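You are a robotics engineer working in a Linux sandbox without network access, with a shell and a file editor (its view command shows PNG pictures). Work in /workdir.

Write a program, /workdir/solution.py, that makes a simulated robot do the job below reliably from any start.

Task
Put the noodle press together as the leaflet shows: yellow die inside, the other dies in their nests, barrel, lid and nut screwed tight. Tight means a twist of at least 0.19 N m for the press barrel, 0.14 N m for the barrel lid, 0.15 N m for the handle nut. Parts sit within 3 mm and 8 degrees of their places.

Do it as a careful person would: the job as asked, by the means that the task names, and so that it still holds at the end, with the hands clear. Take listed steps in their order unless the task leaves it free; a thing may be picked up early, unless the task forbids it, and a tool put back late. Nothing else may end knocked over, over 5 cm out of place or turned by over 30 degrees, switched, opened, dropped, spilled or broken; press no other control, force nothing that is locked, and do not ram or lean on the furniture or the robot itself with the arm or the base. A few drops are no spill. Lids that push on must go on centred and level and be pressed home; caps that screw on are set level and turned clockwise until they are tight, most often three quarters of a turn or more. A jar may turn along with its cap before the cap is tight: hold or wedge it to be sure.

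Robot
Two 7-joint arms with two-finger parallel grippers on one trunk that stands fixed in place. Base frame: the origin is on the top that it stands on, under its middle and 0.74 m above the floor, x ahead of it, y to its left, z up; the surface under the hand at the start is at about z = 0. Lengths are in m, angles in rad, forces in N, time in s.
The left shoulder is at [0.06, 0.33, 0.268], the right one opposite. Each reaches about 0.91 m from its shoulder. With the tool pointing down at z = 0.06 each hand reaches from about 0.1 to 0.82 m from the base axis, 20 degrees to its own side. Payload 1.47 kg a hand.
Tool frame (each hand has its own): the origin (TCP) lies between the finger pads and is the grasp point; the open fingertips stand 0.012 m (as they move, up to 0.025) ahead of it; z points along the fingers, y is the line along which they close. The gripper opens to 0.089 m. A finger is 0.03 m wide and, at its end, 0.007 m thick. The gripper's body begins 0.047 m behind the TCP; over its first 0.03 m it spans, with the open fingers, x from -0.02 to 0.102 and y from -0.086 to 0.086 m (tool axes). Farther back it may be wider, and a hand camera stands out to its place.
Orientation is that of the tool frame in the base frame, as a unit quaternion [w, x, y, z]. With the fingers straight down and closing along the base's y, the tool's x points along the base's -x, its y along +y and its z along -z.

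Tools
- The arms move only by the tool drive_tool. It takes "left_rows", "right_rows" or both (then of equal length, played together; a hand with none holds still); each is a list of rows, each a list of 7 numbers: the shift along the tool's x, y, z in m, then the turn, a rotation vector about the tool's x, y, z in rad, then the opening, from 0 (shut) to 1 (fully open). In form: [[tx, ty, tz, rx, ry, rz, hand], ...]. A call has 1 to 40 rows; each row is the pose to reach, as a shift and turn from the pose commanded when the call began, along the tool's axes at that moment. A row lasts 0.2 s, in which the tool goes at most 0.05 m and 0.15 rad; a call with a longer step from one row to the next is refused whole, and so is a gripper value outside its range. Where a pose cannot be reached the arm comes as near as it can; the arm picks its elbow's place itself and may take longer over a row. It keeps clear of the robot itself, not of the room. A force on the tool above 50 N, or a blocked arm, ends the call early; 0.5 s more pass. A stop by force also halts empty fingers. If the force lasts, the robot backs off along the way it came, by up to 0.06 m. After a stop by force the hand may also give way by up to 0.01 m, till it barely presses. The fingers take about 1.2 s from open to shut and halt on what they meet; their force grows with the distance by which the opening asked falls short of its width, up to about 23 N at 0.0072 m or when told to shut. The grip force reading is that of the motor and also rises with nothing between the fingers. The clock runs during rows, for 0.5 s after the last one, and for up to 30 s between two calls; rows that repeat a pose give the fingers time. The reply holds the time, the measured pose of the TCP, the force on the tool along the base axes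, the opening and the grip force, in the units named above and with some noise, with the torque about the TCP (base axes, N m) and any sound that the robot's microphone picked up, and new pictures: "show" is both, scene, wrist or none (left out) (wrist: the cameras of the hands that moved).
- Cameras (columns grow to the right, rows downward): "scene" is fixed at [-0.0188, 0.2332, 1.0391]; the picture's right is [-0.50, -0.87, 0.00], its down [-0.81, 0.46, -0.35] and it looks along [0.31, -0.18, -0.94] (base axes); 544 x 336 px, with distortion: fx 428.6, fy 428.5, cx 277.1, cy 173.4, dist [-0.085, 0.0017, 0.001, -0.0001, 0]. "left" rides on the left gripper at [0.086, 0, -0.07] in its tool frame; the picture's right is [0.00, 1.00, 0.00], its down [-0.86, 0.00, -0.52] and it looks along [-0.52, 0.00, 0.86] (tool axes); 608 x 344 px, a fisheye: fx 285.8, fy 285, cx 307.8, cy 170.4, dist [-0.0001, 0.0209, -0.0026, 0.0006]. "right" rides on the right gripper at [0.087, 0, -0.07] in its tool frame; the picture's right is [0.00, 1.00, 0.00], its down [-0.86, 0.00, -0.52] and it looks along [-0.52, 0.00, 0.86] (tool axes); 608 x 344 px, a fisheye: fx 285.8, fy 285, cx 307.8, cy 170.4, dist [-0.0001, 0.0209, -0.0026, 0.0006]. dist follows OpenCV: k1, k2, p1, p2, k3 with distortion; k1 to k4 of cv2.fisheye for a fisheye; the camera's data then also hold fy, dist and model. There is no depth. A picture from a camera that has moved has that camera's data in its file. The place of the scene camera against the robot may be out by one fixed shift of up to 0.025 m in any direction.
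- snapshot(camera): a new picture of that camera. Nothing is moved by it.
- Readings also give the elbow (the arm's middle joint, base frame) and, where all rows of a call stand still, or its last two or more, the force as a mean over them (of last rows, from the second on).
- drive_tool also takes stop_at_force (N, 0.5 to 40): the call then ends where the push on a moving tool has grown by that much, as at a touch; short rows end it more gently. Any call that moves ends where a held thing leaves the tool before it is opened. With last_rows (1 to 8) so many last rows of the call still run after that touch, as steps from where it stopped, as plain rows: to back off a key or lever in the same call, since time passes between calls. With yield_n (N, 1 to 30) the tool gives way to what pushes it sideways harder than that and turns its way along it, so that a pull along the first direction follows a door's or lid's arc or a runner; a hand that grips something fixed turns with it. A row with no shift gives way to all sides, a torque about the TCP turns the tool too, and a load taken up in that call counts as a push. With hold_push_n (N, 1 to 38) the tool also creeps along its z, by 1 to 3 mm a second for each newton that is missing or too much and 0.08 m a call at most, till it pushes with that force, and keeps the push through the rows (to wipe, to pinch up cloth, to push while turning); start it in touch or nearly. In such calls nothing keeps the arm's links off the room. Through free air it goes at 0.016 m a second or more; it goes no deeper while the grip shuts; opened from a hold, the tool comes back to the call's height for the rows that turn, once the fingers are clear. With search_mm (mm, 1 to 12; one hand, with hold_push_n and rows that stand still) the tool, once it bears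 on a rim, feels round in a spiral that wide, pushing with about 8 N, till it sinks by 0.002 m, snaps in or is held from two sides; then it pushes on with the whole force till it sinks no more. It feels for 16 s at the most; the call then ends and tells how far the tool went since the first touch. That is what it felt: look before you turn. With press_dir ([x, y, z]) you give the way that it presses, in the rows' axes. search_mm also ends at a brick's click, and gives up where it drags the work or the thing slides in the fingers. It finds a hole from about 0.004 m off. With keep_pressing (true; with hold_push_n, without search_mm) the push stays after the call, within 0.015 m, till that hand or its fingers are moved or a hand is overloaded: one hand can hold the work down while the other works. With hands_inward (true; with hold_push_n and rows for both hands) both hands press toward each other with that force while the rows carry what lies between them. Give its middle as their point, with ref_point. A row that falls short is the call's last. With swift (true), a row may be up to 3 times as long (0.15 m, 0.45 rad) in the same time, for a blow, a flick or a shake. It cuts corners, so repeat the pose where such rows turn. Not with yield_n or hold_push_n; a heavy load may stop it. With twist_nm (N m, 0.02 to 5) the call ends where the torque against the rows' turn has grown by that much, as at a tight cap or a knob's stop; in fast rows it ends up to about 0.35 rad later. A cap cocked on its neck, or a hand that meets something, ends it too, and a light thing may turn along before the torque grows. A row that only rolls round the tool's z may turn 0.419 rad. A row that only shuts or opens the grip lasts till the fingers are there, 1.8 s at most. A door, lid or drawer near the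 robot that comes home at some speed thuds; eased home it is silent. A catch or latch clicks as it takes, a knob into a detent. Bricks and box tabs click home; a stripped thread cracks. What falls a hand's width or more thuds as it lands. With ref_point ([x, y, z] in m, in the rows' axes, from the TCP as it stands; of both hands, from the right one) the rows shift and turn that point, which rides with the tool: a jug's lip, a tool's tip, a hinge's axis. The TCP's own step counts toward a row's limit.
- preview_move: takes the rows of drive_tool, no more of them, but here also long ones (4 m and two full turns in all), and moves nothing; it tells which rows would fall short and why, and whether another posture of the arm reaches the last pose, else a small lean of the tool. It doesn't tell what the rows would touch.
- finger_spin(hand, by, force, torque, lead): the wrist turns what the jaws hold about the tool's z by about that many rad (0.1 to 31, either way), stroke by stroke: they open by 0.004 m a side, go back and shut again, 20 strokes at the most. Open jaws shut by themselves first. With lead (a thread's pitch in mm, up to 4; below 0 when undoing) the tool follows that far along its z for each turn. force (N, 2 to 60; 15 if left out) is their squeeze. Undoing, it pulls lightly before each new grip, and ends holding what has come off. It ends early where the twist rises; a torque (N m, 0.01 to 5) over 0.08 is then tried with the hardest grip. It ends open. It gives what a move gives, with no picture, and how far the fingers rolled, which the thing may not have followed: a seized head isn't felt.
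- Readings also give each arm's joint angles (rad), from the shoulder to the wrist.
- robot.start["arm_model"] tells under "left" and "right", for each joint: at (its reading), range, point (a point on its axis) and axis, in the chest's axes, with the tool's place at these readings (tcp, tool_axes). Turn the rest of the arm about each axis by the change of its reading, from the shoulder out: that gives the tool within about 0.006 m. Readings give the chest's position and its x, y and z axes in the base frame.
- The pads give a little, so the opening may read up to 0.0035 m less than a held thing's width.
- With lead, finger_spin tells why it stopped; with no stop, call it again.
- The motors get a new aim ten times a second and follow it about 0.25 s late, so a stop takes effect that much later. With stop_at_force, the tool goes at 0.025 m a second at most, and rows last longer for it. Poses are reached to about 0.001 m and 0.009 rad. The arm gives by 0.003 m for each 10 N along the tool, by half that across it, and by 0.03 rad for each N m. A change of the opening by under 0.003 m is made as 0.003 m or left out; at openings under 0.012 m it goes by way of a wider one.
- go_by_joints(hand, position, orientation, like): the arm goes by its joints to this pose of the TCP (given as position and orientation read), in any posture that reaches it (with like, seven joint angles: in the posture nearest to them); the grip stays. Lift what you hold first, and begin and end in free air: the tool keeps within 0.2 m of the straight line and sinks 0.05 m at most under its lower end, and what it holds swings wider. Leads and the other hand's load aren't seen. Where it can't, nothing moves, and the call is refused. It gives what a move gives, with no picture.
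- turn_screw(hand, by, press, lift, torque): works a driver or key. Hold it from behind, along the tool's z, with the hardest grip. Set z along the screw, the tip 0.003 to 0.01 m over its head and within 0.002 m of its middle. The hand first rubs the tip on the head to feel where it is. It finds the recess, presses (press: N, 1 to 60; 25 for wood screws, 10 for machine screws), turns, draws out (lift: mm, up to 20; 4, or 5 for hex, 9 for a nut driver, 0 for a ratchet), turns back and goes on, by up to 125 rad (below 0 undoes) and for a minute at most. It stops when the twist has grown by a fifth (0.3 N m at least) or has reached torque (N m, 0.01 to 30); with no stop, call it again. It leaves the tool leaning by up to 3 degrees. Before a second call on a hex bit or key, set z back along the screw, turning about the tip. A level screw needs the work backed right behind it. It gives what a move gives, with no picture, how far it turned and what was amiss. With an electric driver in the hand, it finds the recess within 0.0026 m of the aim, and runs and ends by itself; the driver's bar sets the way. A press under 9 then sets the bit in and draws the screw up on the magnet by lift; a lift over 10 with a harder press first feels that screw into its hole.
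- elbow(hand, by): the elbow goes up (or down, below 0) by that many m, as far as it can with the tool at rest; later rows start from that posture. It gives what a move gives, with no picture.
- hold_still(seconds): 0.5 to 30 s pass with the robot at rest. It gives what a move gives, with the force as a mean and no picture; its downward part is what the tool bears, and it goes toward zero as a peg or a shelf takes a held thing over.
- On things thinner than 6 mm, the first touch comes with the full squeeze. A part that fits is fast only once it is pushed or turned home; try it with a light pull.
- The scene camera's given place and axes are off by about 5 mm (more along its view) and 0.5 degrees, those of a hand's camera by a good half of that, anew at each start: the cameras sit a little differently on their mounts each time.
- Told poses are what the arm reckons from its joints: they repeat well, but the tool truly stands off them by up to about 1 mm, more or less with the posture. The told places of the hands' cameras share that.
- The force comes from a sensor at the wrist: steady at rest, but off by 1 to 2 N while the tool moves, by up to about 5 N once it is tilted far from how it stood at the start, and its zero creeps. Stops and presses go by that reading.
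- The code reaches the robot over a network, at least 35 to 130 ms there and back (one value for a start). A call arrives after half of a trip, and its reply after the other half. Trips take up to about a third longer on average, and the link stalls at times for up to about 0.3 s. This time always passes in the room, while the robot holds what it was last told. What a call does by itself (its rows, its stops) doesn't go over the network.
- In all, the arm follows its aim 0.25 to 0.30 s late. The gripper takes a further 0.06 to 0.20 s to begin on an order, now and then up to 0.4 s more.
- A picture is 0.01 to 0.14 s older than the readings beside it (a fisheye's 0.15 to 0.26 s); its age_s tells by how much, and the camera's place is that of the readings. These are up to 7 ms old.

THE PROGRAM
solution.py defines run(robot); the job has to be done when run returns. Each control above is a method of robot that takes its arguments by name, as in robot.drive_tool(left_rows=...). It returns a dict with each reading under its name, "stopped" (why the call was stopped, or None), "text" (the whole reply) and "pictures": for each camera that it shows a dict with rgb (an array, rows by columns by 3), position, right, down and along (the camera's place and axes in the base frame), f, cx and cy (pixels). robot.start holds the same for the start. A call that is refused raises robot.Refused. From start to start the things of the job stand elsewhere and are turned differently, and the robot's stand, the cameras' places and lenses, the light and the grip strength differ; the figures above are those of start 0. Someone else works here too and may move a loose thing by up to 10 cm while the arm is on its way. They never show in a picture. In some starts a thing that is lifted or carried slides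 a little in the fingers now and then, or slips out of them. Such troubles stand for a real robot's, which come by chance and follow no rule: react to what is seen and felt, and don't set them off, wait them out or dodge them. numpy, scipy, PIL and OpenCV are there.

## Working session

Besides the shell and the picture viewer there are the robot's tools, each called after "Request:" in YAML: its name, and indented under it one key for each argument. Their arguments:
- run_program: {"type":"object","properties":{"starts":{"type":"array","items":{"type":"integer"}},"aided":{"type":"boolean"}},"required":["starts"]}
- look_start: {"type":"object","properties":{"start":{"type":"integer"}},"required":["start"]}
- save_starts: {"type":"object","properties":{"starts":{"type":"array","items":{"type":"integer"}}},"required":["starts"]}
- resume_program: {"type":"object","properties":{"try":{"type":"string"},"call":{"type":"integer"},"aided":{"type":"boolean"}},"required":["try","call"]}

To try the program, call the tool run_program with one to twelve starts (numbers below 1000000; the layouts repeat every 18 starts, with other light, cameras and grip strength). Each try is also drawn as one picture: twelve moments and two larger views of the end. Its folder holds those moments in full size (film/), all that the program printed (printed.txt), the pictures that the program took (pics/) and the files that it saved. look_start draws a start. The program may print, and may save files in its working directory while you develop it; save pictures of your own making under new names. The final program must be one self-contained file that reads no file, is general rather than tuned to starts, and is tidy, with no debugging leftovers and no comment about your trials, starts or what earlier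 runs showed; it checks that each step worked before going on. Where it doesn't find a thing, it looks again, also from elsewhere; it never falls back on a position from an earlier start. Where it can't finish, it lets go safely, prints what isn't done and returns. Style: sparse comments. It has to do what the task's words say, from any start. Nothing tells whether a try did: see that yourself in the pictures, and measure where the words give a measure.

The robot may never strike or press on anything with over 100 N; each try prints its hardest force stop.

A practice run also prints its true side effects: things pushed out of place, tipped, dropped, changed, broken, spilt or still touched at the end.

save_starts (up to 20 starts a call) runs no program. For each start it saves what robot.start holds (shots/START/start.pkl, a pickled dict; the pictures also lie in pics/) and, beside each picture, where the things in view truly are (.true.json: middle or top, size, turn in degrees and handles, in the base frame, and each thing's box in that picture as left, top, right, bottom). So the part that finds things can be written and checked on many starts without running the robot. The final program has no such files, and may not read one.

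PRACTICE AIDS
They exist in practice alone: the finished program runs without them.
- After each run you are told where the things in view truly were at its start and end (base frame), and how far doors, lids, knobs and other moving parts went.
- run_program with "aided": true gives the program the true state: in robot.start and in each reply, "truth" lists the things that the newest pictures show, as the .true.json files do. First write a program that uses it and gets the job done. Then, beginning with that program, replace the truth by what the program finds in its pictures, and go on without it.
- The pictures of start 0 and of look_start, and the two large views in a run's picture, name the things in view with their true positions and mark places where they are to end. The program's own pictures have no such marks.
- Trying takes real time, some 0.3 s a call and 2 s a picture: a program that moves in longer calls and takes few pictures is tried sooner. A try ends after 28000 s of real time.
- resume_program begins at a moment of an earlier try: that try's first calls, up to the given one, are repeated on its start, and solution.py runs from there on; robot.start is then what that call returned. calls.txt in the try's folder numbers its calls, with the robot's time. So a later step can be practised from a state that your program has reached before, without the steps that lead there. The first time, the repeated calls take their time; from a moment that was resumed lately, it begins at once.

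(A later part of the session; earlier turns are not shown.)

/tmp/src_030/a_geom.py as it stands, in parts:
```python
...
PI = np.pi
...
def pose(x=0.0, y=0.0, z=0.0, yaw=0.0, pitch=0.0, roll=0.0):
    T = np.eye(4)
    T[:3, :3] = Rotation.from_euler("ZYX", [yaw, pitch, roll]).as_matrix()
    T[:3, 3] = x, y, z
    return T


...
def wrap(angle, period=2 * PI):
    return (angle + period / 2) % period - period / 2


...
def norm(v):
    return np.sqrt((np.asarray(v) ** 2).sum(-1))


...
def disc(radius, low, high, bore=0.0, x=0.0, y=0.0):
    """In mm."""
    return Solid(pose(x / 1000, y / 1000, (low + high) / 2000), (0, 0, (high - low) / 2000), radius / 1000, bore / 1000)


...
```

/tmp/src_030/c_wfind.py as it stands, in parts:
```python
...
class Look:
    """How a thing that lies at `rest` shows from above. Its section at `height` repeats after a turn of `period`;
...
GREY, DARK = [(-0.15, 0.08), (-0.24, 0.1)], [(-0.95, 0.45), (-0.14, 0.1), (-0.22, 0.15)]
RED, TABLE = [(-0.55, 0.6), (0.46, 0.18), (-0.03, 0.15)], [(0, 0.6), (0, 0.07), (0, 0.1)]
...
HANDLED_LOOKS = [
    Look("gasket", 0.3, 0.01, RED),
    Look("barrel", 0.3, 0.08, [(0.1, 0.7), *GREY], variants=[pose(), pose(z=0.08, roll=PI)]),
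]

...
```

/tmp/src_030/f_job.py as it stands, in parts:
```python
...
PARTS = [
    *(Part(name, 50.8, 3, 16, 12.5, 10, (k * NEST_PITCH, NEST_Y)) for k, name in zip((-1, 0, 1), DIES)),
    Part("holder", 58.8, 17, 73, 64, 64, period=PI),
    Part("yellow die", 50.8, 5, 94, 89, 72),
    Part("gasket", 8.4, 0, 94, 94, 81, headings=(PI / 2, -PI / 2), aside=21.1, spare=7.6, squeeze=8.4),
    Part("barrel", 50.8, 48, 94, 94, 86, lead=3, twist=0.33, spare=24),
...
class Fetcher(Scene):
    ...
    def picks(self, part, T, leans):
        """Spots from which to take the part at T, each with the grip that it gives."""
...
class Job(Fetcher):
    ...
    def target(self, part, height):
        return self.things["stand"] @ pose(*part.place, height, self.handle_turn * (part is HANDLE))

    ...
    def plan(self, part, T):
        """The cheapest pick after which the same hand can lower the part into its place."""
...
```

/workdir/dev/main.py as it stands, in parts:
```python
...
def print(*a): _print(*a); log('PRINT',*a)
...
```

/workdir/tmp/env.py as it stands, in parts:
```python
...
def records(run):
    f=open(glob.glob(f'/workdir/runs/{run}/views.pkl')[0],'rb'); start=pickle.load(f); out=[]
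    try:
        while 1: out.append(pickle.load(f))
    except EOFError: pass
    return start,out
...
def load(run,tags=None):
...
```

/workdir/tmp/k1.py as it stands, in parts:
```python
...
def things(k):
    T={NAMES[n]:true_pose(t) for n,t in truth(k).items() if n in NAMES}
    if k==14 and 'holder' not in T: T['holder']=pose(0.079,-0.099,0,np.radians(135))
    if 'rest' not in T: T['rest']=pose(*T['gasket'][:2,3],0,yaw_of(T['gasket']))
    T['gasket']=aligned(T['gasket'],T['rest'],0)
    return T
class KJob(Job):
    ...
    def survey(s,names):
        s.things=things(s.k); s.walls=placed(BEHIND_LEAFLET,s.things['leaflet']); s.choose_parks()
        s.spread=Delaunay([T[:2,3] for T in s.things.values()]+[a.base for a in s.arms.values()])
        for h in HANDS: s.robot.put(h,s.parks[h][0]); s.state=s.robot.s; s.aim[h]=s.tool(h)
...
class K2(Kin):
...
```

```bash
cd /workdir; export OMP_NUM_THREADS=1; python - <<'E'
p='src/c_wfind.py'; s=open(p).read()
s=s.replace('''    Look("gasket", 0.3, 0.01, RED),
    Look("barrel", 0.3, 0.08, [(0.1, 0.7), *GREY], variants=[pose(), pose(z=0.08, roll=PI)]),
''','''    Look("gasket", 0.25, 0.005, RED),
    Look("barrel", 0.3, 0.08, [(-1, 0.45), (0.02, 0.07), (0.09, 0.13)], 0, [pose(), pose(z=0.08, roll=PI)], section=([disc(23, 0, 80)], [])),
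''')
open(p,'w').write(s)
p='src/f_job.py'; s=open(p).read()
s=s.replace("headings=(PI / 2, -PI / 2), aside=21.1","aside=21.1")
open(p,'w').write(s)
E
cat > tmp/k2.py <<'E'
exec(open('/workdir/tmp/k1.py').read().split("if __name__")[0])
P={p.name:p for p in PARTS}
for k in range(18):
    j=KJob(K2(k)); j.k=k; j.out=[]; j.survey([])
    for p in PARTS[:5]: j.things[p.name]=j.target(p,p.home)
    g=P['gasket']; T=j.things['gasket']; t=time.time()
    pk=j.picks(g,T,[0]); pl=j.plan(g,T)
    print(k,T[:2,3],'base dist',[round(float(norm(T[:2,3]-a.base)),2) for a in j.arms.values()],len(pk),[f'{s.hand[0]}{s.cost:.1f}' for s,_ in pk[:2]],f'plan {pl[0]:.1f}',pl[1] and pl[1].hand,f'{time.time()-t:.0f}s',flush=True)
E
python tmp/k2.py
```

```text
0 [0.332 0.397] base dist [0.28, 0.78] 32 ['l0.6', 'l0.6'] plan 2.3 left 12s
1 [0.332 0.181] base dist [0.31, 0.58] 64 ['r0.2', 'r0.2'] plan 2.0 right 22s
2 [0.488 0.109] base dist [0.48, 0.61] 64 ['r0.2', 'r0.2'] plan 1.8 left 15s
3 [0.269 0.398] base dist [0.22, 0.76] 11 ['l1.3', 'l1.3'] plan 3.0 left 3s
4 [0.35  0.252] base dist [0.3, 0.65] 64 ['r0.2', 'r0.2'] plan 2.0 right 19s
5 [0.418 0.406] base dist [0.37, 0.82] 32 ['l0.3', 'l0.3'] plan 1.9 left 11s
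6 [0.343 0.354] base dist [0.28, 0.74] 32 ['l0.6', 'l0.6'] plan 2.2 left 11s
7 [0.474 0.513] base dist [0.45, 0.94] 32 ['l0.2', 'l0.2'] plan 1.9 left 12s
8 [0.348 0.331] base dist [0.29, 0.72] 38 ['l0.6', 'l0.6'] plan 2.2 right 14s
9 [0.157 0.216] base dist [0.15, 0.55] 10 ['r0.7', 'r1.2'] plan 2.3 right 3s
10 [0.255 0.574] base dist [0.31, 0.92] 32 ['l0.4', 'l0.4'] plan 2.1 left 12s
11 [0.259 0.156] base dist [0.26, 0.53] 64 ['r0.2', 'r0.2'] plan 1.8 right 19s
12 [0.348 0.153] base dist [0.34, 0.56] 63 ['r0.2', 'r0.2'] plan 2.0 right 23s
13 [0.448 0.438] base dist [0.4, 0.86] 32 ['l0.2', 'l0.2'] plan 1.9 left 11s
14 [0.116 0.11 ] base dist [0.23, 0.44] 36 ['r0.2', 'r0.2'] plan 2.5 right 10s
15 [0.407 0.374] base dist [0.35, 0.78] 32 ['l0.3', 'l0.3'] plan 1.9 left 8s
16 [0.322 0.539] base dist [0.34, 0.91] 32 ['l0.4', 'l0.4'] plan 2.0 left 9s
17 [0.284 0.201] base dist [0.26, 0.58] 64 ['r0.2', 'r0.2'] plan 1.9 right 15s
```

```bash
cd /workdir; for r in 028_start11 028_start12 029_start7 030_start0 030_start4 030_start5 030_start6 030_start3; do python - <<E
exec(open('/workdir/tmp/env.py').read())
st,R=records('$r'); t=R[-1]['truth']; s=t['stand']
print('$r','handle yaw',round(wrap(t['handle']['yaw']-s['yaw'],180),1),'holder',round(wrap(t['holder']['yaw']-s['yaw'],180),1),{k:(t[k]['foot_top_z'],t[k].get('tilt')) for k in ('gasket','yellow die','buffer ring','nut')})
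E
done; python -c "
import json;d=json.load(open('/workdir/shots/0/pics/'+[f for f in __import__('os').listdir('/workdir/shots/0/pics') if 'scene' in f and 'true' in f][0]));print(json.dumps(d)[:1500])"; grep -A14 'yellow die call' runs/030_start4/log.txt | tail -3 | cut -c1-200
```

```text
028_start11 handle yaw 0.0 holder 2.0 {'gasket': ([0.081, 0.086], 0), 'yellow die': ([0.072, 0.081], 0), 'buffer ring': ([0.171, 0.183], 0), 'nut': ([0.203, 0.22], 0)}
028_start12 handle yaw 0.0 holder 1.0 {'gasket': ([0.081, 0.086], 0), 'yellow die': ([0.072, 0.081], 0), 'buffer ring': ([0.171, 0.183], 0), 'nut': ([0.203, 0.22], 0)}
029_start7 handle yaw 0.0 holder -2.0 {'gasket': ([0.081, 0.086], 0), 'yellow die': ([0.072, 0.081], 0), 'buffer ring': ([0.171, 0.183], 0), 'nut': ([0.203, 0.22], 0)}
030_start0 handle yaw 0.0 holder 1.0 {'gasket': ([0.081, 0.086], 0), 'yellow die': ([0.072, 0.081], 0), 'buffer ring': ([0.171, 0.183], 0), 'nut': ([0.203, 0.22], 0)}
030_start4 handle yaw -1.0 holder 1.0 {'gasket': ([0.081, 0.086], 0), 'yellow die': ([0.072, 0.081], 0), 'buffer ring': ([0.171, 0.183], 0), 'nut': ([0.203, 0.22], 0)}
030_start5 handle yaw 2.0 holder 0.0 {'gasket': ([0.081, 0.086], 0), 'yellow die': ([0.072, 0.081], 0), 'buffer ring': ([0.171, 0.183], 0), 'nut': ([0.203, 0.22], 0)}
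030_start6 handle yaw 1.0 holder -2.0 {'gasket': ([0.081, 0.086], 0), 'yellow die': ([0.072, 0.081], 0), 'buffer ring': ([0.171, 0.183], 0), 'nut': ([0.203, 0.22], 0)}
030_start3 handle yaw 9.0 holder 1.0 {'gasket': ([0.081, 0.086], 0), 'yellow die': ([0.072, 0.081], 0), 'buffer ring': ([0.0, 0.012], 0), 'nut': ([0.0, 0.017], 0)}
{"time_s": 0.0, "things": [{"name": "press stand", "centre": [0.276, 0.064, 0.04], "size": [0.204, 0.17, 0.079], "yaw": -133.0, "tilt": 0, "foot_top_z": [0.0, 0.079], "box": [227, 155, 320, 235]}, {"name": "thin noodle die", "centre": [0.057, 0.157, 0.005], "size": [0.051, 0.051, 0.009], "yaw": 178.0, "tilt": 0, "foot_top_z": [0.0, 0.009], "box": [275, 279, 297, 301]}, {"name": "flat noodle die", "centre": [0.369, 0.261, 0.005], "size": [0.051, 0.051, 0.009], "yaw": 116.0, "tilt": 0, "foot_top_z": [0.0, 0.009], "box": [178, 190, 199, 210]}, {"name": "thick noodle die", "centre": [0.282, 0.278, 0.005], "size": [0.051, 0.051, 0.009], "yaw": -124.0, "tilt": 0, "foot_top_z": [0.0, 0.009], "box": [186, 222, 208, 243]}, {"name": "wide noodle die", "centre": [0.234, 0.434, 0.005], "size": [0.051, 0.051, 0.009], "yaw": 2.0, "tilt": 0, "foot_top_z": [0.0, 0.009], "box": [137, 270, 158, 293]}, {"name": "die holder", "centre": [0.479, 0.348, 0.015], "size": [0.08, 0.059, 0.03], "yaw": -105.0, "tilt": 0, "foot_top_z": [0.0, 0.03], "box": [123, 167, 155, 191]}, {"name": "barrel gasket", "centre": [0.332, 0.397, 0.017], "size": [0.051, 0.051, 0.005], "yaw": -83.0, "tilt": 0, "foot_top_z": [0.014, 0.019], "box": [133, 227, 154, 249]}, {"name": "press plunger", "centre": [0.219, -0.152, 0.066], "size": [0.044, 0.044, 0.132], "yaw": 110.0, "tilt": 0, "foot_top_z": [0.0, 0.133], "box": [349, 152, 370, 180]}, {"name": "buffer ring", "centre": [0.067, 0.068, 0.006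], "size": [0.028, 0.028, 0.012]
SIGHT yellow die err=[-1.8, -0.5] z=0.0/0 tilt=0.0/0 yaw=-5/47 s=0.76
#151 drive r t=337.0 p=[0.2444, 0.2642, 0.0273] F=[0.2, 0.2, 0.1] w=0.0713 g=0.1 q7=0.627 Tz=0.0 {'stop_at_force': 8}  
#152 drive r t=339.0 p=[0.2444, 0.2643, 0.0275] F=[0.2, 0.0, 0.3] w=0.0504 g=21.5 q7=0.627 Tz=0.01   
```

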